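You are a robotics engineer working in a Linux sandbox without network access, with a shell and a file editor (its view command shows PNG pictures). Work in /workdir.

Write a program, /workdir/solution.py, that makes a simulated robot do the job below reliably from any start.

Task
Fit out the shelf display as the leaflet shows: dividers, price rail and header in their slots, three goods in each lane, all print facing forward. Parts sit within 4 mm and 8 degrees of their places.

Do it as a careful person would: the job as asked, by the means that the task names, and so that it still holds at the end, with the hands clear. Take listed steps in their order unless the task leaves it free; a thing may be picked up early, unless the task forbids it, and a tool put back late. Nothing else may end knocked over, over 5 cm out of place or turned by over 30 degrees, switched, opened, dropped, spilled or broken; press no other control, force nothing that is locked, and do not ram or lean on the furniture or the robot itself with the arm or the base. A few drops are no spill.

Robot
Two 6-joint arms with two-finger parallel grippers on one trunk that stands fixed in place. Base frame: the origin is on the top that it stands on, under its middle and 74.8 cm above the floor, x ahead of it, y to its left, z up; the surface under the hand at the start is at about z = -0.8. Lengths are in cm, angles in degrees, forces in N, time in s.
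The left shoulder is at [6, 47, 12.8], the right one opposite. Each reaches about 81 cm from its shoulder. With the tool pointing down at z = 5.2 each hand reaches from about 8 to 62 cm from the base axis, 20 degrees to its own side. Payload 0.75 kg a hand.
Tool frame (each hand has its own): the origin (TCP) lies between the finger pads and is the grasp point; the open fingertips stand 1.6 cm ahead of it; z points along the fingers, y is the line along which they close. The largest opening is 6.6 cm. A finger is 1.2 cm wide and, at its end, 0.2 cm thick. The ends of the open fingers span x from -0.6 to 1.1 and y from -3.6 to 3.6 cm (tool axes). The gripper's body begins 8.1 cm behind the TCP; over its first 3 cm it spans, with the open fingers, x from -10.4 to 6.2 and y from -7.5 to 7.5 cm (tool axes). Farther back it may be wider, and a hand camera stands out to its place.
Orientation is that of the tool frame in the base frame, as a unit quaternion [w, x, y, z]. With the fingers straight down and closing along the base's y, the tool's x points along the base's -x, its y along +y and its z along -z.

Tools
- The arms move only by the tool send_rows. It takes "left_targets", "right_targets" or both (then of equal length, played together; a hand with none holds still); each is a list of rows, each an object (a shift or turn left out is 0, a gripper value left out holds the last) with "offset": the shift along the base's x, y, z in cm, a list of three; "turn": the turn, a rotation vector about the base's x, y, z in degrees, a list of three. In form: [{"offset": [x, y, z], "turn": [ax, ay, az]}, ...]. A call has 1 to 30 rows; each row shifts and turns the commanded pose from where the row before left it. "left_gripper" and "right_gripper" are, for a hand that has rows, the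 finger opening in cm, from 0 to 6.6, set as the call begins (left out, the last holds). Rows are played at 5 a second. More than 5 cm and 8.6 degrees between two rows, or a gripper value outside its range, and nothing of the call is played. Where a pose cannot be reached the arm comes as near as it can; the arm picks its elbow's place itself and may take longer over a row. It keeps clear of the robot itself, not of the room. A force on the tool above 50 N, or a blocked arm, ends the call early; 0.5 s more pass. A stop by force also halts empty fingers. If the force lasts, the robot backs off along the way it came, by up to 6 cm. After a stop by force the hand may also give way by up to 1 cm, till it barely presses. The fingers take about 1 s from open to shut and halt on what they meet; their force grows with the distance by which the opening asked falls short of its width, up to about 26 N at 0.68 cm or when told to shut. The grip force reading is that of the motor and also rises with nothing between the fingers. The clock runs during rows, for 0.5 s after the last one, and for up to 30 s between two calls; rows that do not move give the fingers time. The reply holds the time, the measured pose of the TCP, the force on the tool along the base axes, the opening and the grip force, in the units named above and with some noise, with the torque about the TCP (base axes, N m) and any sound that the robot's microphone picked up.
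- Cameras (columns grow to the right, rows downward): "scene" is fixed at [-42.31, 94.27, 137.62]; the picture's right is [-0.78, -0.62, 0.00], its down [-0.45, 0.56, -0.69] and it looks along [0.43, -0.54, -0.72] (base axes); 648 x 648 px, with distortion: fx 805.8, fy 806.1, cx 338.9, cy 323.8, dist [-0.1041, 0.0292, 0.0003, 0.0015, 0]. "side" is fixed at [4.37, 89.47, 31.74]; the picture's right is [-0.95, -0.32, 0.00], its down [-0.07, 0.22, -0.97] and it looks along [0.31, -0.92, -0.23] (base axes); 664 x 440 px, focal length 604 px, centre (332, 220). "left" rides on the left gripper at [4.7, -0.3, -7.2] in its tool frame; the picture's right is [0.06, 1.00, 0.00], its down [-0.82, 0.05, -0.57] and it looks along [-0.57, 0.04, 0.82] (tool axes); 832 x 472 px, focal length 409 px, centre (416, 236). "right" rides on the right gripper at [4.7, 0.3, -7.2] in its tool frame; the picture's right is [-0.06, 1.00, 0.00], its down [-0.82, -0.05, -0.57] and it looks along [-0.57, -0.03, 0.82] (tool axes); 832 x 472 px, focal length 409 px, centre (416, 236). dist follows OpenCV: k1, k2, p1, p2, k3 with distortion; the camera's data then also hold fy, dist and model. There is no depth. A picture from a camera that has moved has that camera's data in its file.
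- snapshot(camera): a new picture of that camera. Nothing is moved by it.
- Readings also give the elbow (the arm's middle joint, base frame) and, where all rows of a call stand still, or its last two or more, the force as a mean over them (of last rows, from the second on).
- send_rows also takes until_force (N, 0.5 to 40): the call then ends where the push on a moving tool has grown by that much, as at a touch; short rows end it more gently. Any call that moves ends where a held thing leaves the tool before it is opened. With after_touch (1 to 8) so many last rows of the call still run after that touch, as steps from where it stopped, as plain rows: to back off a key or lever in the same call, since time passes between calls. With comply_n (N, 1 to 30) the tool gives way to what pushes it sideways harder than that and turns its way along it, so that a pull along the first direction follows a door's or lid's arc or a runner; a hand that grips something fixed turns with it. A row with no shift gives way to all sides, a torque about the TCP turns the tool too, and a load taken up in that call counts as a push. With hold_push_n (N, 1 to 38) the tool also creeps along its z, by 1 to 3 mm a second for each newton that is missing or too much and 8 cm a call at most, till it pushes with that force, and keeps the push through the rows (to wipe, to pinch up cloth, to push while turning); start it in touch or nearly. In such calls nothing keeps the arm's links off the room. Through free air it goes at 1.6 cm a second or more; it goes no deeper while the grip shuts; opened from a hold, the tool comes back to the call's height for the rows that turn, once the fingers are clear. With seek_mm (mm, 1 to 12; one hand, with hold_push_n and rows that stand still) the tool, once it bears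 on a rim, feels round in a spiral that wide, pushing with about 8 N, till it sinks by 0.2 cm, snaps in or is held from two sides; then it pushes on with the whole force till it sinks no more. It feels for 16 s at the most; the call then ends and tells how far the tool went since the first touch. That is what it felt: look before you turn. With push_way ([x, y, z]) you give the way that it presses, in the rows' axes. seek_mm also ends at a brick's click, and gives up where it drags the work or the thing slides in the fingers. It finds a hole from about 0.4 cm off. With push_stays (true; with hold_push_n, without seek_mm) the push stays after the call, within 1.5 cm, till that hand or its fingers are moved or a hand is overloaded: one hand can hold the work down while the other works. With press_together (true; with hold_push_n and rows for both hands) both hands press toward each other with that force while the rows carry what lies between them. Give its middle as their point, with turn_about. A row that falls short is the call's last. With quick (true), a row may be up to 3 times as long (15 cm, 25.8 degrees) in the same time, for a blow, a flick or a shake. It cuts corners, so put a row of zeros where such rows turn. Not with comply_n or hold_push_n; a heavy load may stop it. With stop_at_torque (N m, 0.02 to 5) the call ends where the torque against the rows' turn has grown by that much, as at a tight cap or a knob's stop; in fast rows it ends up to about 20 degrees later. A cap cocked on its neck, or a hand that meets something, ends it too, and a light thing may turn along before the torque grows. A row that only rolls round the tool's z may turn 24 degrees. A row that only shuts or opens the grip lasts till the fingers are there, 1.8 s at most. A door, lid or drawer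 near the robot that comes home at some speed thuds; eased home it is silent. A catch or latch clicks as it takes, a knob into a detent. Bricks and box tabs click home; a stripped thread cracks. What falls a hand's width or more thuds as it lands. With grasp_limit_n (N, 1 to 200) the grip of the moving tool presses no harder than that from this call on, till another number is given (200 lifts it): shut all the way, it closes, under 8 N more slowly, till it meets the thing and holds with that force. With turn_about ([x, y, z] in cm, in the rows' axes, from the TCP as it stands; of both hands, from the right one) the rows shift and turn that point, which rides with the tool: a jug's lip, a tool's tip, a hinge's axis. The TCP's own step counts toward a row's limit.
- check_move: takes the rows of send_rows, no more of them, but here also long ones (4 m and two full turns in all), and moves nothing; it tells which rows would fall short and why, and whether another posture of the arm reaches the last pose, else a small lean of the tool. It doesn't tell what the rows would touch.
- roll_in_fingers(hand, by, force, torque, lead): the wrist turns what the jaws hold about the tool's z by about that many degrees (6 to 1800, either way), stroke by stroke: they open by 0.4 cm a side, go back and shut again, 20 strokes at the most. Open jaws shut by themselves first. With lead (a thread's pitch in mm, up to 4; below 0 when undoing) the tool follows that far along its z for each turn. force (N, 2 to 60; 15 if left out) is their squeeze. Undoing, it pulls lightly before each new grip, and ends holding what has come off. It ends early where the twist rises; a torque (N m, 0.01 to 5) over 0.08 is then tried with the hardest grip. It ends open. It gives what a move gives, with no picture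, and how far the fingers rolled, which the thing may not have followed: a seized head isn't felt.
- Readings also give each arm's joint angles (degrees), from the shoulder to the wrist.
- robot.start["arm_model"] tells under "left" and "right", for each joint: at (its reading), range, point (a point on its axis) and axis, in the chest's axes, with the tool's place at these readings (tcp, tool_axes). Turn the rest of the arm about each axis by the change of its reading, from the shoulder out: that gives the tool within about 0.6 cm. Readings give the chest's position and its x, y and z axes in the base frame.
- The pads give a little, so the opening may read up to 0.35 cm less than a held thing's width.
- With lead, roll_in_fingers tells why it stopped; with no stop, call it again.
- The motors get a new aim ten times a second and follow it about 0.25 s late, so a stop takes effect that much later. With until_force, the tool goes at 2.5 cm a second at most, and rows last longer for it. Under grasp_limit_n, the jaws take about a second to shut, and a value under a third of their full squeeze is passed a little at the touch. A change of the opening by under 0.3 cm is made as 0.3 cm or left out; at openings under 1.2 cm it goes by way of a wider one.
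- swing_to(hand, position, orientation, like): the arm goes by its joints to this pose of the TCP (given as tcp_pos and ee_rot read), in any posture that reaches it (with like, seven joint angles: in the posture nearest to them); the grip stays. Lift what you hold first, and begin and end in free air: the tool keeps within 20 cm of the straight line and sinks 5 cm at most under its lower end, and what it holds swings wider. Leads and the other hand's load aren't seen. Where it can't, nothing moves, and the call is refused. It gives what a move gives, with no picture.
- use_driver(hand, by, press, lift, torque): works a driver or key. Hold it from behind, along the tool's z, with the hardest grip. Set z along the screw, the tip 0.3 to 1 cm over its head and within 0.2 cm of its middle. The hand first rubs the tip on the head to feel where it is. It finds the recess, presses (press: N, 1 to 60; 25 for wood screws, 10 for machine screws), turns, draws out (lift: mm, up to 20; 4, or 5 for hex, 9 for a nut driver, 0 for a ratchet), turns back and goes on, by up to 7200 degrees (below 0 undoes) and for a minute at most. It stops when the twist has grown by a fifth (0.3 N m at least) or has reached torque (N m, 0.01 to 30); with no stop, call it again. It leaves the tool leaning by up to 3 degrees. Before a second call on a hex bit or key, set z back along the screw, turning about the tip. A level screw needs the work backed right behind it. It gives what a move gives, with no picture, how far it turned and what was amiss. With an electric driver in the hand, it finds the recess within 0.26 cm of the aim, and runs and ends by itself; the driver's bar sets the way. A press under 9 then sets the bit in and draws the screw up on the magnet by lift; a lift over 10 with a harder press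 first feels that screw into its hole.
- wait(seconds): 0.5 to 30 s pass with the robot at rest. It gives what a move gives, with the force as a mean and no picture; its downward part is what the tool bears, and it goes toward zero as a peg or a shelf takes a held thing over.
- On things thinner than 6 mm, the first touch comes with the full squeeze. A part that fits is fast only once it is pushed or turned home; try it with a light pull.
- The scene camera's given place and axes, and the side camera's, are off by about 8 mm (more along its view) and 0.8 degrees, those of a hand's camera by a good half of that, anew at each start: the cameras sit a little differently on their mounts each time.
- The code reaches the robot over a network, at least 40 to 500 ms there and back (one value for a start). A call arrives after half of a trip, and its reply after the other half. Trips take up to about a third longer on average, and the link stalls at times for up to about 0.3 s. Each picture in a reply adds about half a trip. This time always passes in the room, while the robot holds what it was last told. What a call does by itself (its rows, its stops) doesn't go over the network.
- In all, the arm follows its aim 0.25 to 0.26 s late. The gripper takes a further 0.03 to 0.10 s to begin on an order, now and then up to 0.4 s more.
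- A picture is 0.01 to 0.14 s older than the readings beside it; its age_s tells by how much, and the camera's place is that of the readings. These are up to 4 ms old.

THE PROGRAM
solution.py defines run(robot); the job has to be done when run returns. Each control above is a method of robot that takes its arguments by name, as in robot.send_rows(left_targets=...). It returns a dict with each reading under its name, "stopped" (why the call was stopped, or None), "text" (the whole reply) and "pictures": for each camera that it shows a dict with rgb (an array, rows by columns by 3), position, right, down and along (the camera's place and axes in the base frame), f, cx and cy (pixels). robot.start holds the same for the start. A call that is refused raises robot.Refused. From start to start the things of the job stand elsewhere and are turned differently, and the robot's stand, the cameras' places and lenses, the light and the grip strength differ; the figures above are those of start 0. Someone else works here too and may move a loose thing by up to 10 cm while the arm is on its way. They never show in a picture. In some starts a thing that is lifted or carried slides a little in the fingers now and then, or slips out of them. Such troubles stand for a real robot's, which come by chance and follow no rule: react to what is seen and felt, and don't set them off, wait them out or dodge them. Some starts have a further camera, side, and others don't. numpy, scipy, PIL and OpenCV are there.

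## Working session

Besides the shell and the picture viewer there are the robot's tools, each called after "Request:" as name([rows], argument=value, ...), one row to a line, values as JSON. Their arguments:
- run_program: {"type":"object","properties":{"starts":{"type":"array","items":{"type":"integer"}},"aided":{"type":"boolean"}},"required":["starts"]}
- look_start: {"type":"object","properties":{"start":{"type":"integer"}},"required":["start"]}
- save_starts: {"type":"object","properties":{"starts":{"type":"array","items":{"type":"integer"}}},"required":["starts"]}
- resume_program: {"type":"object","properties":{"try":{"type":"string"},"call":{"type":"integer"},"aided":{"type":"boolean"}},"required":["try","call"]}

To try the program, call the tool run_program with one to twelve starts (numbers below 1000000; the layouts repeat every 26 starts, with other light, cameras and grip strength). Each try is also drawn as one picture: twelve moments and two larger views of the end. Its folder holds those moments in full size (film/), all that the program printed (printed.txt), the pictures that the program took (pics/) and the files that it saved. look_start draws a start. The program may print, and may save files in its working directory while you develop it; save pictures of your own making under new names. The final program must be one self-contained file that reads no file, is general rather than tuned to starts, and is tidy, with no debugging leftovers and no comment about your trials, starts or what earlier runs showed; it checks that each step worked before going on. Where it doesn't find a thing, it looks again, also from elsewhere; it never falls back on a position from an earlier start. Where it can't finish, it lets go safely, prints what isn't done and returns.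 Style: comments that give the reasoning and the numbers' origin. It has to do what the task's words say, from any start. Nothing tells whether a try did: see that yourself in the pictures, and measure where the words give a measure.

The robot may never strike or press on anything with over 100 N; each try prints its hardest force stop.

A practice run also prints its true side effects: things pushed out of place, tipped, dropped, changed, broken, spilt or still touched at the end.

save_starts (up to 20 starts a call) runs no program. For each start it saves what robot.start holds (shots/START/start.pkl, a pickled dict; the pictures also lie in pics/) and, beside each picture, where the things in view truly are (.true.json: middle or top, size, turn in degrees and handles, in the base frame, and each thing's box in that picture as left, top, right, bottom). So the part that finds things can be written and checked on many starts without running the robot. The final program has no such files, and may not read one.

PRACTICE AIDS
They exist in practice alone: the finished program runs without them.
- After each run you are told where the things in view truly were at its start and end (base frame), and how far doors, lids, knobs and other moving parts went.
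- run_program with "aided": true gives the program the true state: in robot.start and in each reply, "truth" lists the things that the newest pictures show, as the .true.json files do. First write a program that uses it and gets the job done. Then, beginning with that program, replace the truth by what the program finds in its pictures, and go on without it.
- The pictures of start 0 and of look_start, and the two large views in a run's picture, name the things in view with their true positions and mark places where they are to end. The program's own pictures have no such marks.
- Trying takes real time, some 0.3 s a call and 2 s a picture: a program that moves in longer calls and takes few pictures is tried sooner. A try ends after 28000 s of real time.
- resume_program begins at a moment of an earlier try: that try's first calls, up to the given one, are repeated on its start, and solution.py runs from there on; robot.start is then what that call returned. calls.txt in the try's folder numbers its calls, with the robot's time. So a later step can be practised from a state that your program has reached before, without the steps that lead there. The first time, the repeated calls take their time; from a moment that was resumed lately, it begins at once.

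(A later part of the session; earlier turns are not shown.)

```bash
cd /workdir/dev; diff -r -u src_v038 src | head -700
```

```text
diff -r -u src_v038/c_arm.py src/c_arm.py
--- src_v038/c_arm.py	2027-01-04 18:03:08.648353215 +0000
+++ src/c_arm.py	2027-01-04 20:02:10.167665454 +0000
@@ -7,6 +7,7 @@
 
 WIDEST = 6.6
 PAD = np.array([0.35, 0, 0.7])  # the middle of the pads in tool axes, between the TCP and the fingertips
+TIP = np.array([0.48, 0, 1.58])  # the middle of their front edges
 # Inside the joints' ranges, and away from the stretched elbow and the straight wrist.
 JOINT_LOW = np.array([-172, -100, 26, -172, 12, -172])
 JOINT_HIGH = np.array([172, 66, 172, 172, 123, 172])
diff -r -u src_v038/d_view.py src/d_view.py
--- src_v038/d_view.py	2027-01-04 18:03:08.648367645 +0000
+++ src/d_view.py	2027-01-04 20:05:20.629715533 +0000
@@ -14,7 +14,8 @@
 # Tints as hue, its spread and the least saturation. They hold once the colour cast is taken
 # out, for which the grey fingers serve; the table then stays under a saturation of 0.25.
 BLUE, GREEN, ORANGE, YELLOW, RED = (208, 28, 0.36), (132, 36, 0.3), (22, 14, 0.42), (49, 11, 0.42), (0, 24, 0.36)
-WHITE = ()
+# White has no hue and is told by its brightness: a divider's lit top as it stands, or its lit face as it lies.
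+WHITE, LYING_WHITE = "white", "lying white"
 
 
 class Lens:
@@ -92,11 +93,13 @@
     def tinted(self, tint):
         """For each pixel of the picture at half size, how much it has the tint."""
         small = cv2.resize(self.rgb, None, fx=0.5, fy=0.5, interpolation=cv2.INTER_AREA)
-        like = likeness(small * self.lens.balance, tint)
-        if tint == WHITE:  # of a white panel only the lit top stands out, as a narrow bright line
-            light = small.min(2)
+        like, light = likeness(small * self.lens.balance, tint), small.min(2)
+        if tint == WHITE:  # a narrow bright line
             around = cv2.morphologyEx(light, cv2.MORPH_OPEN, np.ones((8, 8))) + 1.0
             like *= np.clip((light / around - 1.08) / 0.17, 0, 1)
+        elif tint == LYING_WHITE:  # with red weighed against blue, it is a quarter brighter than the bluish table
+            around = np.median((small * self.lens.balance)[self.area[::2, ::2]].min(1)) + 1.0
+            like *= np.clip((small @ (self.lens.balance * [2, 0, -1]) / around - 1.2) / 0.3, 0, 1)
         return like
 
     def cross_sections(self, camera, points, tangents, steps):
@@ -134,7 +137,7 @@
 def likeness(rgb, tint):
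     """How much colours have the tint, from 0 to 1. The limits are soft, and near black the hue is only grain."""
     hue, saturation, value = np.moveaxis(cv2.cvtColor(rgb.astype(np.float32), cv2.COLOR_RGB2HSV), -1, 0)
-    if tint == WHITE:
+    if tint in (WHITE, LYING_WHITE):
         return np.clip((0.36 - saturation) / 0.16, 0, 1)
     middle, spread, least = tint
     shares = (saturation - least) / 0.14 + 0.5, (spread - np.abs(wrap(hue - middle))) / 6 + 0.5, value / 15 - 1
diff -r -u src_v038/f_things.py src/f_things.py
--- src_v038/f_things.py	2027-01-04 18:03:08.648302915 +0000
+++ src/f_things.py	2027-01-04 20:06:00.822065311 +0000
@@ -42,7 +42,7 @@
                                                    for middle, normal in (beside[a, b], beside[b, a]))]))
         self.edges = np.array(rows)
         self.rim = self.edges[::len(rows) // 30, :3]
-        # Of a white part only the lit top stands out.
+        # Of a white part that stands, only the lit top stands out.
         triangles = np.array([(middle, corners[a], corners[b]) for (a, b), (middle, normal) in beside.items()
                               if tint != WHITE or normal[Z] > 0.9])
         areas = np.cross(triangles[:, 1] - triangles[:, 0], triangles[:, 2] - triangles[:, 0])
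@@ -108,28 +108,36 @@
     """What is the same for all parts of one sort."""
 
     def __init__(self, name, count, shape, blocks, grasp_rows):
-        self.name, self.count, self.shape = name, count, shape
+        self.name, self.count, self.shape, self.fallen_shape = name, count, shape, shape
         self.blocks = np.array(blocks, float)  # each: z range, half sizes in x and y, rounding
         self.bottom, self.height = self.blocks[0, 0], self.blocks[-1, 1]
         self.grasps = np.vstack(grasp_rows)
 
 
-def panel(name, count, tint, length, height, tab_place, tab_length, grasp_rows, cover=lambda x, y, z: 1.0):
+class Panel(Kind):
     """A sheet 3 mm thick with two tabs 2 cm wide, `tab_place` to either side of its middle."""
-    inner, outer, tip = tab_place - 1, tab_place + 1, 0.1 - tab_length
-    half = [(inner, 0), (inner, tip), (outer, tip), (outer, 0), (length / 2, 0), (length / 2, height)]
-    rim = half + [(-y, z) for y, z in half[::-1]]
-    shape = Shape(tint, [[(x, y, z) for y, z in rim] for x in (-0.15, 0.15)], cover)
-    return Kind(name, count, shape, [(-tab_length, height, 0.15, length / 2, 0)], grasp_rows)
+
+    def __init__(self, name, count, tint, length, height, tab_place, tab_length, grasp_rows, cover=lambda x, y, z: 1.0):
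+        inner, outer, tip = tab_place - 1, tab_place + 1, 0.1 - tab_length
+        half = [(inner, 0), (inner, tip), (outer, tip), (outer, 0), (length / 2, 0), (length / 2, height)]
+        rim = half + [(-y, z) for y, z in half[::-1]]
+        rings = [[(x, y, z) for y, z in rim] for x in (-0.15, 0.15)]
+        blocks = [(-tab_length, height, 0.15, length / 2, 0)]
+        super().__init__(name, count, Shape(tint, rings, cover), blocks, grasp_rows)
+        self.fallen_shape = Shape(LYING_WHITE if tint == WHITE else tint, rings, cover)
+        # Lying flat, it is taken by its rim: by its top and bottom edges, or by the sides of a tab, where the fingers
+        # keep 3 mm off the sheet. Each way: y and z, the pads' turn in the sheet's plane, their width and a cost.
+        self.rim_grasps = ([(y, height / 2, 90, height, (y / 4)**2) for y in (-2.5, 0, 2.5) if height < WIDEST]
+                           + [(y, -0.9, 0, 2, 1) for y in (-tab_place, tab_place)])
 
 
 # Spins of the hand: the pads on a part's front and back, on its sides, or any way round it.
 FACES, SIDES, AROUND = (90, -90), (0, 180), np.arange(0, 360, 15)
 # Panels are pinched just under their top edge. Goods are best taken above their middle, so that they hang upright.
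-DIVIDER = panel("divider", 4, WHITE, 15.4, 5.0, 5.0, 1.1, [grasps(np.linspace(-6, 6, 7), [3.4], FACES, 0.3, 0)])
-RAIL = panel("price rail", 1, YELLOW, 20.4, 2.8, LANE, 1.1, [grasps(np.linspace(-8.8, 8.8, 9), [1.7], FACES, 0.3, 0)])
+DIVIDER = Panel("divider", 4, WHITE, 15.4, 5.0, 5.0, 1.1, [grasps(np.linspace(-6, 6, 7), [3.4], FACES, 0.3, 0)])
+RAIL = Panel("price rail", 1, YELLOW, 20.4, 2.8, LANE, 1.1, [grasps(np.linspace(-8.8, 8.8, 9), [1.7], FACES, 0.3, 0)])
 # The header's long tabs would cant in their slots if it were lifted from beyond them.
-HEADER = panel("header", 1, RED, 20.4, 17.0, LANE, 3.0, [grasps(np.linspace(-6, 6, 7), [15.2], FACES, 0.3, 0)],
+HEADER = Panel("header", 1, RED, 20.4, 17.0, LANE, 3.0, [grasps(np.linspace(-6, 6, 7), [15.2], FACES, 0.3, 0)],
                header_cover)
 BOX_CORNERS = ((2.3, -2.6), (2.3, 2.6), (-2.3, 2.6), (-2.3, -2.6))
 BOX = Kind("box", 3, Shape(BLUE, [[(x, y, z) for x, y in BOX_CORNERS] for z in (0, 10)], box_cover),
@@ -157,7 +165,6 @@
 
 # What a part rests on leaves it few ways to be off, and that steadies each fit.
 STANDING = likely_steps([1.5, 1.5, 0.15, 0.05, 0.05, 15])
-FALLEN = likely_steps([0.8, 0.8, 0.8, 7, 7, 15], shift(z=6))
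 SLOTTED = likely_steps([1, 1, 0.2, 0.2, 1, 5])
 MEASURED = likely_steps([0.3, 0.3, 0.05, 0.05, 0.1, 1])
 
@@ -166,8 +173,10 @@
     """The hold, mended so that the part lies flat on the pads and midway between them, as it did in `grasp`."""
     tipped = np.degrees(np.cross(hold[:3, :3] @ grasp[:3, Y], [0, 1, 0]))
     hold = shift(*PAD) @ motion(np.r_[0, 0, 0, tipped]) @ shift(*-PAD) @ hold
-    return shift(y=-origin(hold)[Y]) @ hold
+    return shift(y=origin(inverse(grasp))[Y] - origin(hold)[Y]) @ hold
+
 
+HOVER = 0.4  # over a lying panel's middle plane: half its thickness, and what its height may be misjudged by
 
 # How well a part's edges and colours fit the pictures, how much worse its colours would fit
 # if it faced another way, and the verdict.
@@ -175,28 +184,32 @@
 
 
 class Thing:
-    def __init__(self, kind, pose, scale):
+    def __init__(self, kind, pose, scale, tumbled=False):
         self.kind, self.pose, self.scale = kind, pose, scale
-        self.home = pose  # where it was last taken from
+        self.home = pose  # where it last stood
         self.sure = False  # whether it has been seen so well that its front is certain
         self.placed = False  # whether it has been seen right in its place, where the next row will hide its print
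-        self.tumbled = False  # whether it has fallen, so that it may be the other way up than it seems
+        self.tumbled = tumbled  # whether it has fallen, so that it may be the other way up than it seems
         self.suspect = False  # whether it may have moved since it was last measured
 
     @property
     def fallen(self):
-        return self.kind in GOODS and lean(self.pose) > 5
+        return lean(self.pose) > 5 if self.kind in GOODS else self.tumbled
+
+    @property
+    def shape(self):
+        return self.kind.fallen_shape if self.tumbled else self.kind.shape
 
     @property
     def least_agreement(self):
         # A part's edges agree by 0.45 and more, those of other things in its place by 0.3 at most.
         # With its lit top turned away, a good lacks its clearest edges.
-        return 0.33 if lean(self.pose) < 60 else 0.24
+        return 0.24 if self.kind in GOODS and lean(self.pose) > 60 else 0.33
 
     @property
     def middle(self):
         """From the thing's foot to its middle."""
-        return shift(z=self.kind.shape.points[:, Z].mean() * self.scale)
+        return shift(z=self.shape.points[:, Z].mean() * self.scale)
 
     @property
     def flips(self):
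@@ -223,20 +236,28 @@
         # The hand's body has to pass the thing's far end. The balls around it stand out by half a cm.
         room = room_among(self.solids(shift()), centres[:, radii > 0], radii[radii > 0])
         usable &= room > (0 if self.kind in PANELS else -0.5)
-        if not self.fallen:
-            return list(zip(poses[usable], width[usable] * self.scale, cost[usable]))
+        if self.kind in PANELS or not self.fallen:
+            ways = list(zip(poses[usable], width[usable] * self.scale, cost[usable]))
+            return ways + self.rim_grasps() if self.fallen else ways
         # A lying good may have to be taken above its middle, where the fingertips can't get down beside it.
         # The farther from its centre of weight it is taken, the likelier it swings down.
         body, lying = self.kind.blocks[0, 1], 60 < lean(self.pose) < 120
         foot_up = shift(z=body * self.scale) @ turn(X, 180)
         ends = [(shift(), z, usable), (foot_up, body - z, usable & (z < body) & (not standing))]
-        return [(shift(*up * self.pose[Z, :3]) @ end @ poses[k], width[k] * self.scale,
+        return [(end @ poses[k] @ shift(*(self.pose @ end @ poses[k])[Z, :3] * [up, 0, up]), width[k] * self.scale,
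                  2 * up + ((height[k] - 5.5) / 2)**2)
                 for up in (0, 0.5, 1.3 if self.kind is BOX else 0.7)[:3 if lying else 1]
                 for end, height, chosen in ends for k in np.flatnonzero(chosen)]
 
+    def rim_grasps(self):
+        """The ways to take a panel by its rim, from either face, with the fingertips still just over it."""
+        return [(shift(0, y * self.scale, z * self.scale) @ turn(X, roll + spin) @ turn(Y, face + tilt)
+                 @ shift(*-TIP) @ shift(z=-HOVER), width * self.scale, cost + (tilt / 15)**2)
+                for y, z, roll, width, cost in self.kind.rim_grasps
+                for spin, face, tilt in itertools.product(SIDES, FACES, (-15, 0, 15))]
+
     def points(self, count=40, pose=None):
-        return place(self.pose if pose is None else pose, self.kind.shape.points[:count] * self.scale)
+        return place(self.pose if pose is None else pose, self.shape.points[:count] * self.scale)
 
     def outline(self, pose):
         """A few dozen points along the thing's edges."""
@@ -248,7 +269,7 @@
         Without `slack` the poses are to be near the present one. With it they may be anywhere,
         and count as right if they are within about that many cm.
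         """
-        shape = self.kind.shape
+        shape = self.shape
         cover = shape.cover.clip(0.1, 0.9)
         # Log odds against a background that has the tint in one pixel of ten.
         plain, tinted = np.log([(1 - cover) / 0.9, cover / 0.1]) / np.log(9)
diff -r -u src_v038/i_find.py src/i_find.py
--- src_v038/i_find.py	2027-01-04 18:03:08.648380095 +0000
+++ src/i_find.py	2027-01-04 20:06:00.821959271 +0000
@@ -105,70 +105,78 @@
                 tried += 0.3 * patch  # so that spots which nothing can see are given up
                 views += self.look(spots[patch & (need > 0)], (26, 42), elevation=(45, 75), earlier=views[-3:])
             for kind in kinds:
-                self.discover(kind, zone, views)
+                if scene.lost:
+                    self.discover(kind, zone, views, dropped=True)
+                if kind in PANELS or not scene.lost:  # a panel that is lost may have slid back into its slots
+                    self.discover(kind, zone, views, dropped=False)
             if not any(map(self.missing, kinds)):
                 return views
         raise Setback(f"a {next(filter(self.missing, kinds)).name} is not found")
 
-    def likely_poses(self, kind, zone):
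+    def likely_poses(self, kind, zone, dropped):
         scene = self.scene
-        if kind in PANELS:  # the racks hold the panels as high, and about the same way round, as the display does
-            steps = (1.5, 0.4) if kind is DIVIDER else (0.4, 1.5)
-            x, y, spin = grid(*(np.arange(*span, step) for span, step in zip(zone, steps)), np.arange(-6, 7, 3))
-            return (scene.display @ shift(x, y, BACK_BAR_HEIGHT * scene.scale * (kind is HEADER))
-                    @ turn(Z, spin + 90 * (kind is DIVIDER)))
-        if not scene.lost:
+        if dropped:  # it mostly lies on the table, but may lean or rest on other things; a panel seldom stays on edge
+            spans, power = (*zone, (0, 1), (0, 360), (-1, 1), (-1, 1)), 5 if kind in PANELS else 1
+            x, y, z, way, slant, spin = (self.random.uniform(*span, 40000) for span in spans)
+            turns = (turn(Z, way) @ turn(X, 90 + 90 * slant**power) @ turn(Z, 90 + 180 * spin**power)
+                     @ shift(z=-kind.height * scene.scale / 2))
+            return scene.bench @ shift(x, y, 10 * z**3 - place(turns, kind.shape.rim * scene.scale)[..., Z].min(-1)) @ turns
+        if kind in GOODS:
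             return scene.bench @ shift(*grid(*(np.arange(*span, 1.5) for span in zone)))
-        # A good that has fallen mostly stands or lies on the table, but it may lean, or rest on other things.
< truncated lines 245-267 >
...(kind, poses[0], scene.scale).matcher(views, alike if dropped else scene.screens(), 0.4)
+        if kind is DIVIDER:  # the leaflet, which is the last of the fittings, is as pale
+            alike += scene.fittings[-1:]
+        match = Thing(kind, poses[0], scene.scale, dropped).matcher(views, alike if dropped else scene.screens(), 0.4)
         scores, middles = match(poses, 40), place(poses, [[0, 0, kind.height / 2]])
         for _ in range(self.missing(kind) + 3):
             taken = scene.parts()
             scores[room_among(taken, middles, 0) < 2] = 0
             if not self.missing(kind) or scores.max() < 0.2:
                 break
-            thing = Thing(kind, poses[scores.argmax()], scene.scale)
+            thing = Thing(kind, poses[scores.argmax()], scene.scale, dropped)
             scores[room_among(thing.solids(), middles, 0) < 1] = 0
             if (self.make_out(thing, views) if dropped else
                     self.locate(thing, views).found and room_among(taken, thing.points(), 0) > 0.1):
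                 scene.things.append(thing)
 
-    def make_out(self, good, views):
-        """Find how a good lies of which only the rough place is known; tells whether it is there."""
-        trials, solids, good.tumbled = [], self.scene.obstacles(), True
-        for good.pose in good.pose @ good.flips:
-            good.nestle(views, self.scene.screens(), solids)
-            sighting = self.locate(good, views)
-            if sighting.found and room_among(solids, good.outline(good.pose), 0) > -0.8:
-                trials.append((sighting.edges + sighting.colour, good.pose))
+    def make_out(self, thing, views):
+        """Find how a thing lies of which only the rough place is known; tells whether it is there."""
+        trials, solids = [], self.scene.obstacles()
+        for thing.pose in thing.pose @ thing.flips:
+            thing.nestle(views, self.scene.screens(), solids)
+            sighting = self.locate(thing, views)
+            if sighting.found and room_among(solids, thing.outline(thing.pose), 0) > -0.8:
+                trials.append((sighting.edges + sighting.colour, thing.pose))
         if trials:
-            good.pose = max(trials, key=lambda trial: trial[0])[1]
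+            thing.pose = max(trials, key=lambda trial: trial[0])[1]
         return bool(trials)
 
     def locate(self, thing, views):
-        screens, here = self.scene.screens(thing), shift([0])
-        if thing.kind in PANELS:
-            return thing.locate(views, SLOTTED, screens, here if thing.sure else SLIDES)
+        screens, here, flat = self.scene.screens(thing), shift([0]), thing.kind in PANELS
         if thing.fallen:
-            flips = thing.flips[:2 if thing.kind is BOX else 1, None]  # only its print tells a box's ends apart
-            thing.locate(views, FALLEN, screens, here if thing.sure else np.concatenate(flips @ SPINS))
-            sighting = thing.locate(views, FALLEN / 2, screens, shift(z=np.linspace(-1.5, 1.5, 7)))
+            turns = thing.flips[:2 if thing.kind is BOX else 1, None] @ SPINS  # only its print tells a box's ends apart
+            if flat:  # its long edges fit however it is rolled about them
+                turns = (thing.middle @ turn(Y, np.arange(0, 360, 30)) @ inverse(thing.middle))[:, None] @ SPINS[::6]
+            spread = likely_steps([0.8, 0.8, 0.8, 7, 7, 15], thing.middle)
+            thing.locate(views, spread, screens, here if thing.sure else np.concatenate(turns))
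+            sighting = thing.locate(views, spread / 2, screens, SLIDES if flat else shift(z=np.linspace(-1.5, 1.5, 7)))
             if thing.fallen:
                 return sighting
+        if flat:
+            return thing.locate(views, SLOTTED, screens, here if thing.sure else SLIDES)
         thing.pose = shift(*origin(thing.pose)) @ turn(Z, heading(thing.pose))
         return thing.locate(views, STANDING, screens, here if thing.sure else SPINS)
 
@@ -202,6 +210,19 @@
         self.glance_around(thing, views)
         if thing.kind is CAN and thing.tumbled:
             self.check_ends(thing)
+        if thing.kind is RAIL and thing.tumbled:
+            self.check_faces(thing, views)
+
+    def check_faces(self, rail, views):
+        """The rail has the same colour on both faces, so see whether the one in best view has the dark prices."""
+        spots = place(rail.pose, np.stack(grid([0], np.arange(-8, 8, 0.1), np.arange(0.5, 2.4, 0.2)), -1) * rail.scale)
+        sights = [(view, spots[view.sees(spots, self.scene.screens(rail))],
+                   -unit(origin(inverse(rail.pose) @ view.pose))[X]) for view in views]
+        view, spots, frontal = max(sights, key=lambda sight: len(sight[1]) * abs(sight[2]))
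+        if len(spots):
+            light = view.colours(view.project(spots)).mean(-1)
+            if (np.percentile(light, 4) < 0.65 * np.median(light)) != (frontal > 0):
+                rail.pose = rail.pose @ turn(Z, 180)
 
     def check_ends(self, can):
         """A can looks much the same end for end, so look straight at one end: only the lid has dark holes."""
@@ -249,5 +270,6 @@
             with suppress(Setback):
                 self.search([kind], ((x - 15, x + 15), (y - 15, y + 15)), [], 3)
             if self.missing(kind):
-                self.search([kind], TABLE if kind in GOODS else RACK_ZONE, [], 2)
+                self.search([kind], TABLE, [], 2)
+            scene.things[-1].home = scene.lost[0].home
             scene.lost = [thing for thing in scene.lost if thing.kind is not kind]
diff -r -u src_v038/j_plan.py src/j_plan.py
--- src_v038/j_plan.py	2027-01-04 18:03:08.648405885 +0000
+++ src/j_plan.py	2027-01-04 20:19:55.079976698 +0000
@@ -7,6 +7,7 @@
 
 RISES = np.array([0, 4.5, 8, 12, 17.0])  # out of a slot, over a divider, and at last over all goods
 BACK_OFF = 5.5  # takes the fingertips well clear of a panel
+AJAR = 2.7  # how much wider than a grip the fingers count while a panel changes hands, with a cm to spare
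 # Costs only rank the choices: a hand tilted by 50 degrees costs 1, and so do 3 mm of room or a metre's way.
 RELAY_COST = 3.0  # as much as a hand tilted by 60 degrees at both ends
 
@@ -14,6 +15,10 @@
 Plan = namedtuple("Plan", "cost first station second", defaults=(np.inf, None, None, None))
 
 
+def by_rim(thing, grip):
+    return thing.kind in PANELS and grip.width > 1
+
+
 def cheapest_first(costs):
     return np.argsort(costs)[:np.isfinite(costs).sum()]
 
@@ -80,7 +85,17 @@
         if thing.kind in GOODS and room_among(self.scene.parts(thing), thing.points(200, goal), 0) < -0.5:
             return Plan()
         plan = self.cheapest(thing, goal)
-        return plan if np.isfinite(plan.cost) or not thing.fallen else self.lay_over(thing, goal)
+        if np.isfinite(plan.cost) or not thing.fallen:
+            return plan
+        return self.lay_over(thing, goal) if thing.kind in GOODS else self.pass_on(thing)
+
+    def pass_on(self, panel):
+        """A way to get one end of a fallen panel into the other hand, which can then give it back by its top."""
+        firsts, taking = self.first_grips(panel)
+        taker = self.scene.other(firsts[taking.argmin()].arm)
+        seconds = [grip for each in panel.grasps() if not by_rim(panel, grip := Grip(taker, *each))]
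+        onward = np.array([5 * RELAY_COST - abs(origin(grip.grasp)[Y]) for grip in seconds])
+        return self.relay(panel, None, firsts, taking, seconds, onward)
 
     def lay_over(self, good, goal):
         """A way to lay a fallen good down in the open, so that it can be stood up from there."""
@@ -131,10 +146,11 @@
         firsts, seconds = [firsts[k] for k in rows], [seconds[k] for k in columns]
         pairs = taking[rows, None] + leaving[columns]
         if in_air:
-            arms, grasps, _, _ = map(np.array, zip(*seconds))
-            balls = hand_balls(grasps, 3.0)
+            arms, grasps, widths, _ = map(np.array, zip(*seconds))
+            balls = hand_balls(grasps, widths + AJAR)
             for row, first in zip(pairs, firsts):
-                row[(arms == first.arm) | (room_among(hand_solids(first.grasp, 3.0), *balls) < 0.8)] = np.inf
+                giver = hand_solids(first.grasp, first.width + AJAR)
+                row[(arms == first.arm) | (room_among(giver, *balls) < 0.8)] = np.inf
         if not np.isfinite(pairs).any():
             return Plan()
         odds = np.exp((pairs.min() - pairs.ravel()) / 1.5)
@@ -145,7 +161,7 @@
             if (alive := np.isfinite(costs)).any():
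                 some = [grips[k] for k in chosen[alive]]
                 costs[alive] += (0.5 * self.costs(thing, some, stations[alive], in_air)
-                                 + self.carrying(some, stations[alive], end))
+                                 + (0 if end is None else self.carrying(some, stations[alive], end)))
         for k in cheapest_first(costs):
             plan = Plan(costs[k], firsts[row[k]], stations[k], seconds[column[k]])
             if not in_air or arms_apart(plan):
@@ -179,6 +195,8 @@
         if thing.kind in PANELS:
             poses = (scene.bench @ shift(uniform(-18, 4, count), uniform(-22, 26, count), uniform(18, 30, count))
                      @ turn(Z, uniform(0, 360, count)) @ turn(X, uniform(-35, 35, count)))
+            if thing.fallen:  # a hand on its rim is square to one on its faces, so they share the tilt
+                poses = poses @ turn(Y, uniform(-70, 70, count))
             balls = thing.balls(np.eye(4))
             room = room_among(scene.obstacles(thing) + scene.goods_layer, place(poses, balls[:, :3]), balls[:, 3])
             return poses, np.where(room > MARGIN + 0.5, (lean(poses) / 40)**2, np.inf)
@@ -194,4 +212,5 @@
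     """Whether the arms keep clear of each other while a panel changes hands."""
     giver, taker = plan.first.arm, plan.second.arm
     joints = [grip.arm.joints_for(plan.station @ grip.grasp @ shift(z=-np.array([0, BACK_OFF]))) for grip in plan[1::2]]
-    return all(taker.room(joints[1], giver.solids(posture, 3.0), 3.0).min() > 0.7 for posture in joints[0])
+    gaps = plan.first.width + AJAR, plan.second.width + AJAR
+    return all(taker.room(joints[1], giver.solids(posture, gaps[0]), gaps[1]).min() > 0.7 for posture in joints[0])
diff -r -u src_v038/k_work.py src/k_work.py
--- src_v038/k_work.py	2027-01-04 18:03:08.648418595 +0000
+++ src/k_work.py	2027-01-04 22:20:27.386804874 +0000
@@ -7,6 +7,7 @@
 # Grip forces in N. The box is a light carton, so it gets less than the 7 N that dent soft things. Can and bottle
 # are firm and heavier, and would swivel in so light a grip. The panels are solid and get all that the fingers have.
 SQUEEZE = {BOX: 6, CAN: 18, BOTTLE: 18, **dict.fromkeys(PANELS, 200)}
+RIM_SQUEEZE = 55  # N times cm: edge to edge, a panel is squeezed the less the wider it is, so that it does not buckle
 # Where to try a panel's tabs, across and along the slots, in steps as wide as their bevelled tips forgive.
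 PROBES = ((0, 0), (0, 0), (0.2, 0), (-0.2, 0), (0, 0.25), (0, -0.25), (0.4, 0), (-0.4, 0),
           *itertools.product((0.2, -0.2), (0.25, -0.25)), (0, 0.5), (0, -0.5))
@@ -42,12 +43,13 @@
 
     def close_on(self, thing, grip):
         arm, before = grip.arm, grip.arm.gap
-        arm.grip(0, grasp_limit_n=SQUEEZE[thing.kind])
+        arm.grip(0, grasp_limit_n=RIM_SQUEEZE / grip.width if by_rim(thing, grip) else SQUEEZE[thing.kind])
         if not arm.grips(grip.width):
             arm.grip(before)
             raise Setback(f"the fingers found no hold on a {thing.kind.name}")
         arm.load, arm.hold = thing, squared(inverse(arm.tool) @ thing.pose, grip.grasp)
         arm.grip_used, arm.tipped = grip, 0.0
+        thing.tumbled &= thing.kind in GOODS or by_rim(thing, grip)
 
     def recover(self):
         """After a setback, feel what the hands still hold and lift them clear."""
@@ -81,10 +83,14 @@
         if origin(arm.tool)[Z] > origin(tool)[Z] + height + 1:
             arm.glide(shift(z=height) @ tool, 1.5)
         self.last_look(arm, thing)
-        thing.home, tool = thing.pose, thing.pose @ grip.grasp
+        tool = thing.pose @ grip.grasp
+        if thing.kind in GOODS or not thing.fallen:
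+            thing.home = thing.pose
         way = np.eye(3)[Z] - tool[Z, Y] * tool[:3, Y]  # along the pads, as steeply as can be
         arm.settle(shift(*way / way[Z] * min(height - 1, origin(arm.tool)[Z] - origin(tool)[Z])) @ tool, within=0.2)
         arm.settle(tool)
+        if by_rim(thing, grip):  # to get hold of so low a rim, the fingertips have to bear on what it lies on
+            arm.glide(tool @ shift(z=HOVER + 0.5), 0.2, free=False)
         self.close_on(thing, grip)
 
     def pick(self, thing, grip):
@@ -134,7 +140,8 @@
         """Find how the load sits in the hand. It can slide and swivel between the pads, but do little else."""
         thing, hold = arm.load, squared(arm.hold, arm.grip_used.grasp)
         pads, slides, flat = inverse(hold) @ shift(*PAD), np.array([0, -1.3, 1.3]), thing.kind in PANELS
-        tilt = 0.1 if flat else 0.4  # a sheet lies truer between the pads than a good does
+        # A sheet's faces lie truer between the pads than a good does, and its rim less so.
+        tilt = 1.5 if by_rim(thing, arm.grip_used) else 0.1 if flat else 0.4
         sunk, free = (likely_steps([0.6, 0.06, 0.6, tilt, swivel, 0.4], pads) for swivel in (0.5, 6))
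         sunk[:3, Y] *= 0.15 if flat else 1
         # Mostly a load just sinks a little, so anything else has to fit clearly better. The hand's own camera,
diff -r -u src_v038/l_job.py src/l_job.py
--- src_v038/l_job.py	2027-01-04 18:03:08.648433595 +0000
+++ src/l_job.py	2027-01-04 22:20:27.388286675 +0000
@@ -86,6 +86,10 @@
         for load in self.loads():
             wanted = load is thing and np.isfinite(self.planner.plan(load, goal).cost)
             return self.convey(load, goal) if wanted else self.put_away(load)
+        for panel in self.spares(*PANELS):
+            if panel.fallen and panel is not thing:  # it may lie over the goods that it has struck
+                self.finder.inspect(panel)
+                return self.put_away(panel)
         self.finder.inspect(thing)
         if self.in_place(thing, step):
             self.done[step], thing.placed = thing, True
@@ -100,9 +104,9 @@
         else:
             self.convey(thing, goal)
 
-    def put_away(self, load):
-        """Take a load a stage back: a panel to where it came from, a good to a free spot."""
-        self.convey(load, load.home if load.kind in PANELS else self.planner.siding(load))
+    def put_away(self, thing):
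+        """Take a thing a stage back: a panel to its rack, a good to a free spot."""
+        self.convey(thing, thing.home if thing.kind in PANELS else self.planner.siding(thing))
 
     def next_step(self):
         """The first step that is not done, or None. One whose part has been pushed out of place is to be done again."""
```

```bash
cd /workdir; cp dev/solution_v038.py solution.py; cat dev/src/l_job.py dev/src/i_find.py
```

```text
# ---------------------------------------------------------------------------
# The job, in the leaflet's order.
# ---------------------------------------------------------------------------

ROWS = (5.13, 0.0, -5.13)  # three goods share a divider's length
# The leaflet has the bottles on the left, the cans in the middle and the boxes on the right.
# The can goes in last in each row: the fingers reach it over its lower neighbours, but not them past it.
LANES = ((BOX, -LANE), (BOTTLE, LANE), (CAN, 0.0))
# Each step: the kind of part, then x, y, z and heading of its place in the display.
STEPS = ([(DIVIDER, 0, y, 0, 90) for y in DIVIDER_LINES] + [(RAIL, RAIL_LINE, 0, 0, 0)]
         + [(kind, x, y, 0, 0) for x in ROWS for kind, y in LANES] + [(HEADER, HEADER_LINE, 0, BACK_BAR_HEIGHT, 0)])
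ROUNDS = 24  # a step takes two or three rounds of looking and acting when all goes well


class Job:
    def __init__(self, robot):
        link = Link(robot)
        self.scene = Scene([Arm(link, "left"), Arm(link, "right")])
        self.mover, self.planner = Mover(self.scene), Planner(self.scene)
        self.finder, self.worker = Finder(self.scene, self.mover), Worker(self.scene, self.mover)
        self.done = {}  # the part that each finished step has put in place
        self.misses = Counter()  # how often each step's part was found a little off its place
        self.reviewed = False  # whether all goods have been looked over since anything was last handled

    def goal(self, step):
        return self.scene.display @ shift(*np.multiply(step[1:4], self.scene.scale)) @ turn(Z, step[4])

    def error(self, thing, step):
        """How far the thing is off its place, as a share of the 4 mm and 8 degrees allowed."""
        off = difference(self.goal(step), thing.pose) * [1, 1, 0.5, 1, 1, 1]  # heights are measured half as well
        # A panel with one tab out of its slot stands more than 4 degrees askew in its own plane.
        askew = abs(off[3 + X]) / 3 if thing.kind in PANELS else 0
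        return max(norm(off[:3]) / 0.4, norm(off[3:]) / 8, askew)

    def in_place(self, thing, step):
        """Whether the thing can be left as it stands.

        The measuring is itself good to a millimetre, so goods get half of what is allowed at
        first, and more each time that shifting them has not helped. Panels are set by their slots.
        """
        share = (0.95 if thing.kind in PANELS else 0.5) + 0.05 * self.misses[step] + 0.15 * (step in self.done)
        return thing in self.scene.things and self.error(thing, step) < share

    def loads(self):
        return [thing for thing in self.scene.things if self.scene.holder(thing)]

    def spares(self, *kinds):
        return [thing for thing in self.scene.things if thing.kind in kinds and thing not in self.done.values()]

    def choose(self, kind, goal):
        spares = [load for load in self.loads() if load.kind is kind] or self.spares(kind)
        for thing in spares:
            if thing.fallen or apart(thing.pose, goal) < 3 or len(spares) == 1:
                return thing
        return min(spares, key=lambda thing: self.planner.plan(thing, goal).cost)

    def convey(self, thing, goal):
        """Take the thing one stage on its way to `goal`: pick it up, hand it over, or put it down."""
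        plan, arm = self.planner.plan(thing, goal), self.scene.holder(thing)
        if not np.isfinite(plan.cost):
            raise Setback(f"there is no way to get a {thing.kind.name} to its place")
        end = thing.pose if arm is None else goal if plan.second is None else plan.station
        nearly = plan.second is None and stride(thing.pose, goal) < 6 and apart(thing.pose, goal) < 1.5
        self.reviewed = False
        try:
            if arm is None and thing.kind in GOODS and nearly:
                self.worker.nudge(thing, plan.first, goal)
            elif arm is None:
                self.worker.pick(thing, plan.first)
            elif thing.kind in GOODS:
                self.worker.set_down(arm, end)
            elif plan.second is None:
                self.worker.insert(arm, end)
            else:
                self.worker.hand_over(thing, plan)
        except Setback:
            self.planner.failures.append((plan.first.arm, end @ plan.first.grasp))
            raise

    def advance(self, step):
        """Check whether the step is done, and if not, bring its part a stage nearer to its place."""
        goal = self.goal(step)
        thing = self.choose(step[0], goal)
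        for load in self.loads():
            wanted = load is thing and np.isfinite(self.planner.plan(load, goal).cost)
            return self.convey(load, goal) if wanted else self.put_away(load)
        for panel in self.spares(*PANELS):
            if panel.fallen and panel is not thing:  # it may lie over the goods that it has struck
                self.finder.inspect(panel)
                return self.put_away(panel)
        self.finder.inspect(thing)
        if self.in_place(thing, step):
            self.done[step], thing.placed = thing, True
            return
        self.misses[step] += apart(thing.pose, goal) < 1
        self.finder.catch_up()
        if self.error(thing, step) > 1 and (good := self.planner.blocker(thing, goal, self.spares(*GOODS))):
            self.finder.inspect(good)
            siding = self.planner.siding(good, good.pose, thing.pose, goal)
            self.convey(good, siding)
            self.convey(good, siding)
        else:
            self.convey(thing, goal)

    def put_away(self, thing):
        """Take a thing a stage back: a panel to its rack, a good to a free spot."""
        self.convey(thing, thing.home if thing.kind in PANELS else self.planner.siding(thing))

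    def next_step(self):
        """The first step that is not done, or None. One whose part has been pushed out of place is to be done again."""
        if not self.loads():
            if len(self.done) >= len(STEPS) - 1 and not self.reviewed:  # before the header is in the way, and after
                self.finder.review()
                self.reviewed = True
            self.finder.catch_up()
            self.done = {step: thing for step, thing in self.done.items() if self.in_place(thing, step)}
        return next((step for step in STEPS if step not in self.done), None)

    def persist(self, action, *arguments):
        """Try the action again after each setback, four times at most."""
        for _ in range(3):
            try:
                return action(*arguments)
            except Setback:
                self.worker.recover()
        return action(*arguments)

    def fit_out(self):
        self.persist(self.finder.survey)
        rounds, trouble = Counter(), "a part does not stay in its place"
        while rounds[len(self.done)] < ROUNDS:
            rounds[len(self.done)] += 1
            try:
                if (step := self.next_step()) is None:
                    return
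                self.advance(step)
            except Setback as setback:
                trouble = setback
                self.worker.recover()
        raise Setback(trouble)

    def empty_hands(self):
        for _ in range(3):  # a panel may have to change hands on the way
            for load in self.loads():
                self.put_away(load)

    def leave(self):
        """End with empty hands, high and clear of the display."""
        with suppress(Setback):
            self.persist(self.empty_hands)
        for arm in self.scene.arms:
            with suppress(Setback):
                if arm.load is not None:
                    self.worker.let_down(arm)
                self.persist(self.mover.park, arm)


def run(robot):
    job = Job(robot)
    try:
        job.fit_out()
        print("The display is fitted out.")
    except Setback as trouble:
        left = Counter(step[0].name for step in STEPS if step not in job.done)
        print(f"Stopped, as {trouble}. Not in place:", ", ".join(f"{count} x {name}" for name, count in left.items()))
    job.leave()


# ---------------------------------------------------------------------------
# Finding the display, the leaflet and the parts.
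# ---------------------------------------------------------------------------

CLEAR_LEAD = 0.04  # about half of what print in plain view adds to the colours' fit
# A good may face any way. A panel's long edges fit anywhere along it, and print can pass for its ends.
SPINS, SLIDES = turn(Z, np.arange(0, 360, 30)), shift(y=np.linspace(-3, 3, 7))


def warmth_step(views, screens, points, inward):
    """How much warmer in hue the pictures are just inside rows of points than just outside."""
    total, count = 0, 3
    for view in views:
        inner, outer = (view.colours(view.project(points + side * inward)) + 1 for side in (1, -1))
        step = inner @ [1, 0, -1] / inner.sum(-1) - outer @ [1, 0, -1] / outer.sum(-1)
        seen = view.sees(points, screens)
        total, count = total + (seen * np.clip(step, -0.04, 0.04)).sum(-1), count + seen.sum(-1)
    return total / count


def sight_leaflet(views, bench, screens):
    """The leaflet as a block, or None. It is a leaning card of cream paper on a bluish table."""
    x, spin = grid(np.arange(10, 22, 0.25), np.arange(-8, 8.1))
    feet = bench @ shift(x) @ turn(Z, spin) @ turn(Y, LEAFLET_LEAN)
    steps = warmth_step(views, screens, place(feet, np.outer(np.arange(-12, 13), [0, 1, 0])), 0.3 * bench[:3, X])
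    foot, y = feet[steps.argmax()], np.arange(11, 34, 0.2)
    right, left = (warmth_step(views, screens, place(foot @ shift(y=side * y), np.outer(np.arange(1, 20), [0, 0, 1])),
                               -0.3 * side * foot[:3, Y]) for side in (-1, 1))
    # Its drawing has borders too, but only the sheet's own lie as far apart as those of A3, give or take a tenth.
    first, last = np.divmod(np.argmax((right[:, None] + left) * (np.abs(y[:, None] + y - 42) < 4.6)), len(y))
    if min(steps.max(), right[first], left[last]) < 0.018:  # half the step of a border in plain view
        return None
    return Solid.spanning(foot, (-0.2, 16), (-y[first] - 0.2, y[last] + 0.2), (0, 0.72 * (y[first] + y[last])))


class Finder:
    def __init__(self, scene, mover):
        self.scene, self.mover, self.random = scene, mover, np.random.default_rng(2)

    def calibrate(self):
        """Look at the base from six sides with each hand. Gives the views."""
        scene, calibration = self.scene, Calibration(self.scene.arms)
        for wanted, arm in itertools.product((2, 6), scene.arms):
            for _ in range(10):
                if len(calibration.slots[arm]) < wanted:
                    slots = place(scene.display, SLOTS[:, :3] * scene.scale)
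                    for view in self.mover.look(arm, slots, (24, 45), elevation=(48, 88),
                                                earlier=calibration.views[arm], haste=wanted < 3):
                        calibration.add(view)
            if len(calibration.slots[arm]) < wanted - 1:
                raise Setback(f"the {arm.side} camera does not find the display's base")
            self.mover.park(arm)
            scene.display, scene.scale = calibration.solve()
            if all(calibration.slots.values()):  # one arm alone leaves the display some centimetres off
                scene.furnish()
        return list(itertools.chain(*calibration.views.values()))

    def survey(self):
        """Calibrate, and find all parts and the leaflet, which the arms must not brush."""
        scene, (left, right) = self.scene, self.scene.arms
        scene.things.clear()
        views = self.calibrate()
        views = self.search((HEADER, RAIL, DIVIDER), RACK_ZONE, views, 3)
        for thing in scene.things:
            length = thing.kind.blocks[0, 3] * thing.scale - 0.6
            scene.fittings.append(Solid.spanning(thing.pose, (-2.2, 2.2), (-length, length), (-4, -0.15)))  # its rack
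        views = self.search((BOX, BOTTLE, CAN), GOODS_ZONE, views, 2)
        for arm, y in 2 * [(right, -18), (right, -18), (left, 12), (left, -18)]:
            corner = place(scene.bench, np.stack(grid([14, 20], [y - 12, y - 4, y + 4, y + 14], [0, 10]), -1))
            views += self.mover.look(arm, corner, (28, 45), azimuth=(120, 260), earlier=views[-3:])
            if leaflet := sight_leaflet(views, scene.bench, scene.screens()):
                scene.fittings.append(leaflet)
                scene.unexplored = []
                return
        raise Setback("the leaflet is not found")

    def missing(self, kind):
        return kind.count - sum(thing.kind is kind for thing in self.scene.things)

    def idle_arms(self, point):
        """The arms that hold nothing, the nearer one to the point first."""
        return sorted((arm for arm in self.scene.arms if arm.load is None), key=lambda arm: norm(arm.shoulder - point))

    def look(self, points, distance, **wishes):
        for arm in self.idle_arms(points.mean(0)):
            if views := self.mover.look(arm, points, distance, **wishes):
                return views
        return []

    def search(self, kinds, zone, views, times):
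        """Look over the zone, each spot so many times and then more often, till no part of these kinds is missing."""
        scene, views = self.scene, list(views)
        spots = place(scene.bench, np.stack(grid(*(np.arange(low + 2, high, 4) for low, high in zone), [5]), -1))
        spots = spots[room_among(scene.screens() + scene.unexplored[-1:], spots[:, None], 0) > 0]
        near = norm(spots[:, None] - spots, axis=-1) < 14
        tried = np.zeros(len(spots))
        for wanted in range(times, times + 4):
            for _ in range(10):
                need = np.maximum(wanted - tried - sum(view.sees(spots, scene.screens()) * 1 for view in views), 0)
                if (near @ need).max() < 6:
                    break
                patch = near[(near @ need).argmax()]
                tried += 0.3 * patch  # so that spots which nothing can see are given up
                views += self.look(spots[patch & (need > 0)], (26, 42), elevation=(45, 75), earlier=views[-3:])
            for kind in kinds:
                if scene.lost:
                    self.discover(kind, zone, views, dropped=True)
                if kind in PANELS or not scene.lost:  # a panel that is lost may have slid back into its slots
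                    self.discover(kind, zone, views, dropped=False)
            if not any(map(self.missing, kinds)):
                return views
        raise Setback(f"a {next(filter(self.missing, kinds)).name} is not found")

    def likely_poses(self, kind, zone, dropped):
        scene = self.scene
        if dropped:  # it mostly lies on the table, but may lean or rest on other things; a panel seldom stays on edge
            spans, power = (*zone, (0, 1), (0, 360), (-1, 1), (-1, 1)), 5 if kind in PANELS else 1
            x, y, z, way, slant, spin = (self.random.uniform(*span, 40000) for span in spans)
            turns = (turn(Z, way) @ turn(X, 90 + 90 * slant**power) @ turn(Z, 90 + 180 * spin**power)
                     @ shift(z=-kind.height * scene.scale / 2))
            return scene.bench @ shift(x, y, 10 * z**3 - place(turns, kind.shape.rim * scene.scale)[..., Z].min(-1)) @ turns
        if kind in GOODS:
            return scene.bench @ shift(*grid(*(np.arange(*span, 1.5) for span in zone)))
        # The racks hold the panels as high, and about the same way round, as the display does.
        steps = (1.5, 0.4) if kind is DIVIDER else (0.4, 1.5)
        x, y, spin = grid(*(np.arange(*span, step) for span, step in zip(zone, steps)), np.arange(-6, 7, 3))
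        return (scene.display @ shift(x, y, BACK_BAR_HEIGHT * scene.scale * (kind is HEADER))
                @ turn(Z, spin + 90 * (kind is DIVIDER)))

    def discover(self, kind, zone, views, dropped):
        """Add to the scene the missing parts of this kind that the views show in the zone, upright or `dropped`."""
        scene = self.scene
        if not self.missing(kind):
            return
        poses = self.likely_poses(kind, zone, dropped)
        views = [view for view in views if view.sees(origin(poses[::7])).any()]
        alike = [solid.grown(0.6) for thing in scene.things if thing.kind is kind for solid in thing.solids()]
        if kind is DIVIDER:  # the leaflet, which is the last of the fittings, is as pale
            alike += scene.fittings[-1:]
        match = Thing(kind, poses[0], scene.scale, dropped).matcher(views, alike if dropped else scene.screens(), 0.4)
        scores, middles = match(poses, 40), place(poses, [[0, 0, kind.height / 2]])
        for _ in range(self.missing(kind) + 3):
            taken = scene.parts()
            scores[room_among(taken, middles, 0) < 2] = 0
            if not self.missing(kind) or scores.max() < 0.2:
                break
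            thing = Thing(kind, poses[scores.argmax()], scene.scale, dropped)
            scores[room_among(thing.solids(), middles, 0) < 1] = 0
            if (self.make_out(thing, views) if dropped else
                    self.locate(thing, views).found and room_among(taken, thing.points(), 0) > 0.1):
                scene.things.append(thing)

    def make_out(self, thing, views):
        """Find how a thing lies of which only the rough place is known; tells whether it is there."""
        trials, solids = [], self.scene.obstacles()
        for thing.pose in thing.pose @ thing.flips:
            thing.nestle(views, self.scene.screens(), solids)
            sighting = self.locate(thing, views)
            if sighting.found and room_among(solids, thing.outline(thing.pose), 0) > -0.8:
                trials.append((sighting.edges + sighting.colour, thing.pose))
        if trials:
            thing.pose = max(trials, key=lambda trial: trial[0])[1]
        return bool(trials)

    def locate(self, thing, views):
        screens, here, flat = self.scene.screens(thing), shift([0]), thing.kind in PANELS
        if thing.fallen:
            turns = thing.flips[:2 if thing.kind is BOX else 1, None] @ SPINS  # only its print tells a box's ends apart
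            if flat:  # its long edges fit however it is rolled about them
                turns = (thing.middle @ turn(Y, np.arange(0, 360, 30)) @ inverse(thing.middle))[:, None] @ SPINS[::6]
            spread = likely_steps([0.8, 0.8, 0.8, 7, 7, 15], thing.middle)
            thing.locate(views, spread, screens, here if thing.sure else np.concatenate(turns))
            sighting = thing.locate(views, spread / 2, screens, SLIDES if flat else shift(z=np.linspace(-1.5, 1.5, 7)))
            if thing.fallen:
                return sighting
        if flat:
            return thing.locate(views, SLOTTED, screens, here if thing.sure else SLIDES)
        thing.pose = shift(*origin(thing.pose)) @ turn(Z, heading(thing.pose))
        return thing.locate(views, STANDING, screens, here if thing.sure else SPINS)

    def inspect(self, thing):
        """Measure a standing part afresh, from two sides or more until its front is certain."""
        views, known, sighting = [], thing.pose, None
        for attempt in range(5):
            front = heading(thing.pose) + 180
            azimuth = (front - 60, front + 60) if thing.kind in GOODS and attempt % 2 == 0 else (0, 360)
            fresh = self.look(np.vstack([thing.points(20), thing.outline(thing.pose)]), (18, 34), elevation=(35, 65),
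                              azimuth=azimuth, earlier=views, subject=thing)
            views += fresh
            if not fresh or len(views) < 2:
                continue
            thing.pose = known
            sighting = self.locate(thing, views)
            doubtful = not thing.placed and (not sighting.found or sighting.lead < -CLEAR_LEAD / 2)
            if thing.sure and (doubtful or apart(thing.pose, known) > 0.8):
                thing.pose, thing.sure, thing.placed = known, False, False
                sighting = self.locate(thing, views)
            thing.sure |= sighting.found and (thing.kind in PANELS or sighting.lead > CLEAR_LEAD)
            if thing.sure and sighting.found or sighting.colour < -0.1:
                break
        if sighting is None:
            raise Setback(f"no camera gets a view of a {thing.kind.name}")
        if not sighting.found:
            thing.pose = known
            self.scene.lose(thing)
            raise Setback(f"a {thing.kind.name} is not where it was")
        thing.suspect = False
        self.glance_around(thing, views)
        if thing.kind is CAN and thing.tumbled:
            self.check_ends(thing)
        if thing.kind is RAIL and thing.tumbled:
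            self.check_faces(thing, views)

    def check_faces(self, rail, views):
        """The rail has the same colour on both faces, so see whether the one in best view has the dark prices."""
        spots = place(rail.pose, np.stack(grid([0], np.arange(-8, 8, 0.1), np.arange(0.5, 2.4, 0.2)), -1) * rail.scale)
        sights = [(view, spots[view.sees(spots, self.scene.screens(rail))],
                   -unit(origin(inverse(rail.pose) @ view.pose))[X]) for view in views]
        view, spots, frontal = max(sights, key=lambda sight: len(sight[1]) * abs(sight[2]))
        if len(spots):
            light = view.colours(view.project(spots)).mean(-1)
            if (np.percentile(light, 4) < 0.65 * np.median(light)) != (frontal > 0):
                rail.pose = rail.pose @ turn(Z, 180)

    def check_ends(self, can):
        """A can looks much the same end for end, so look straight at one end: only the lid has dark holes."""
        for end in sorted(can.pose @ can.flips, key=lean):
            spots = place(end, np.stack(grid(*[np.linspace(-1.1, 1.1, 30)] * 2, [CAN.height]), -1) * can.scale)
            rise, way = 90 - lean(end), np.degrees(np.arctan2(end[Y, Z], end[X, Z]))
            leeway = 25 + 2 * max(rise, 0)
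            views = self.look(spots[::31], (16, 30), elevation=(max(rise - 40, 15), min(rise + 48, 88)),
                              azimuth=(way - leeway, way + leeway), subject=can) if rise > -20 else []
            if views and views[0].sees(spots, self.scene.screens(can)).mean() > 0.9:
                light, can.tumbled = views[0].colours(views[0].project(spots)).mean(-1), False
                if np.percentile(light, 2) > 0.8 * np.median(light):  # holes would be about half as bright as the lid
                    end = end @ can.flips[1]
                if apart(end, can.pose) > 1:
                    can.pose, can.sure = end, False
                    self.inspect(can)
                return

    def glance_around(self, subject, views, slack=0.3):
        """Note which other goods in these views are no longer within `slack` of where they were measured."""
        scene = self.scene
        for thing in scene.things:
            screens = scene.screens(thing)
            if (thing.kind in GOODS and thing is not subject and not scene.holder(thing)
                    and sum(view.sees(thing.points(), screens).mean() > 0.25 for view in views) > 1):
                again = copy.copy(thing)
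                found = again.locate(views, MEASURED, screens).found
                thing.suspect |= not found or apart(again.pose, thing.pose) > slack

    def review(self):
        """Look over all goods once more, from several sides."""
        points, views = np.vstack([thing.points(10) for thing in self.scene.things if thing.kind in GOODS]), []
        for _ in range(4):
            views += self.look(points, (24, 40), elevation=(40, 75), earlier=views)
        self.glance_around(None, views, 0.15)

    def catch_up(self):
        """Measure the parts that may have moved, and search for those that are lost, first near where they were."""
        scene = self.scene
        for thing in [thing for thing in scene.things if thing.suspect]:
            with suppress(Setback):
                self.inspect(thing)
        while scene.lost:
            kind, (x, y, _) = scene.lost[0].kind, origin(inverse(scene.bench) @ scene.lost[0].pose)
            with suppress(Setback):
                self.search([kind], ((x - 15, x + 15), (y - 15, y + 15)), [], 3)
            if self.missing(kind):
                self.search([kind], TABLE, [], 2)
            scene.things[-1].home = scene.lost[0].home
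            scene.lost = [thing for thing in scene.lost if thing.kind is not kind]
```

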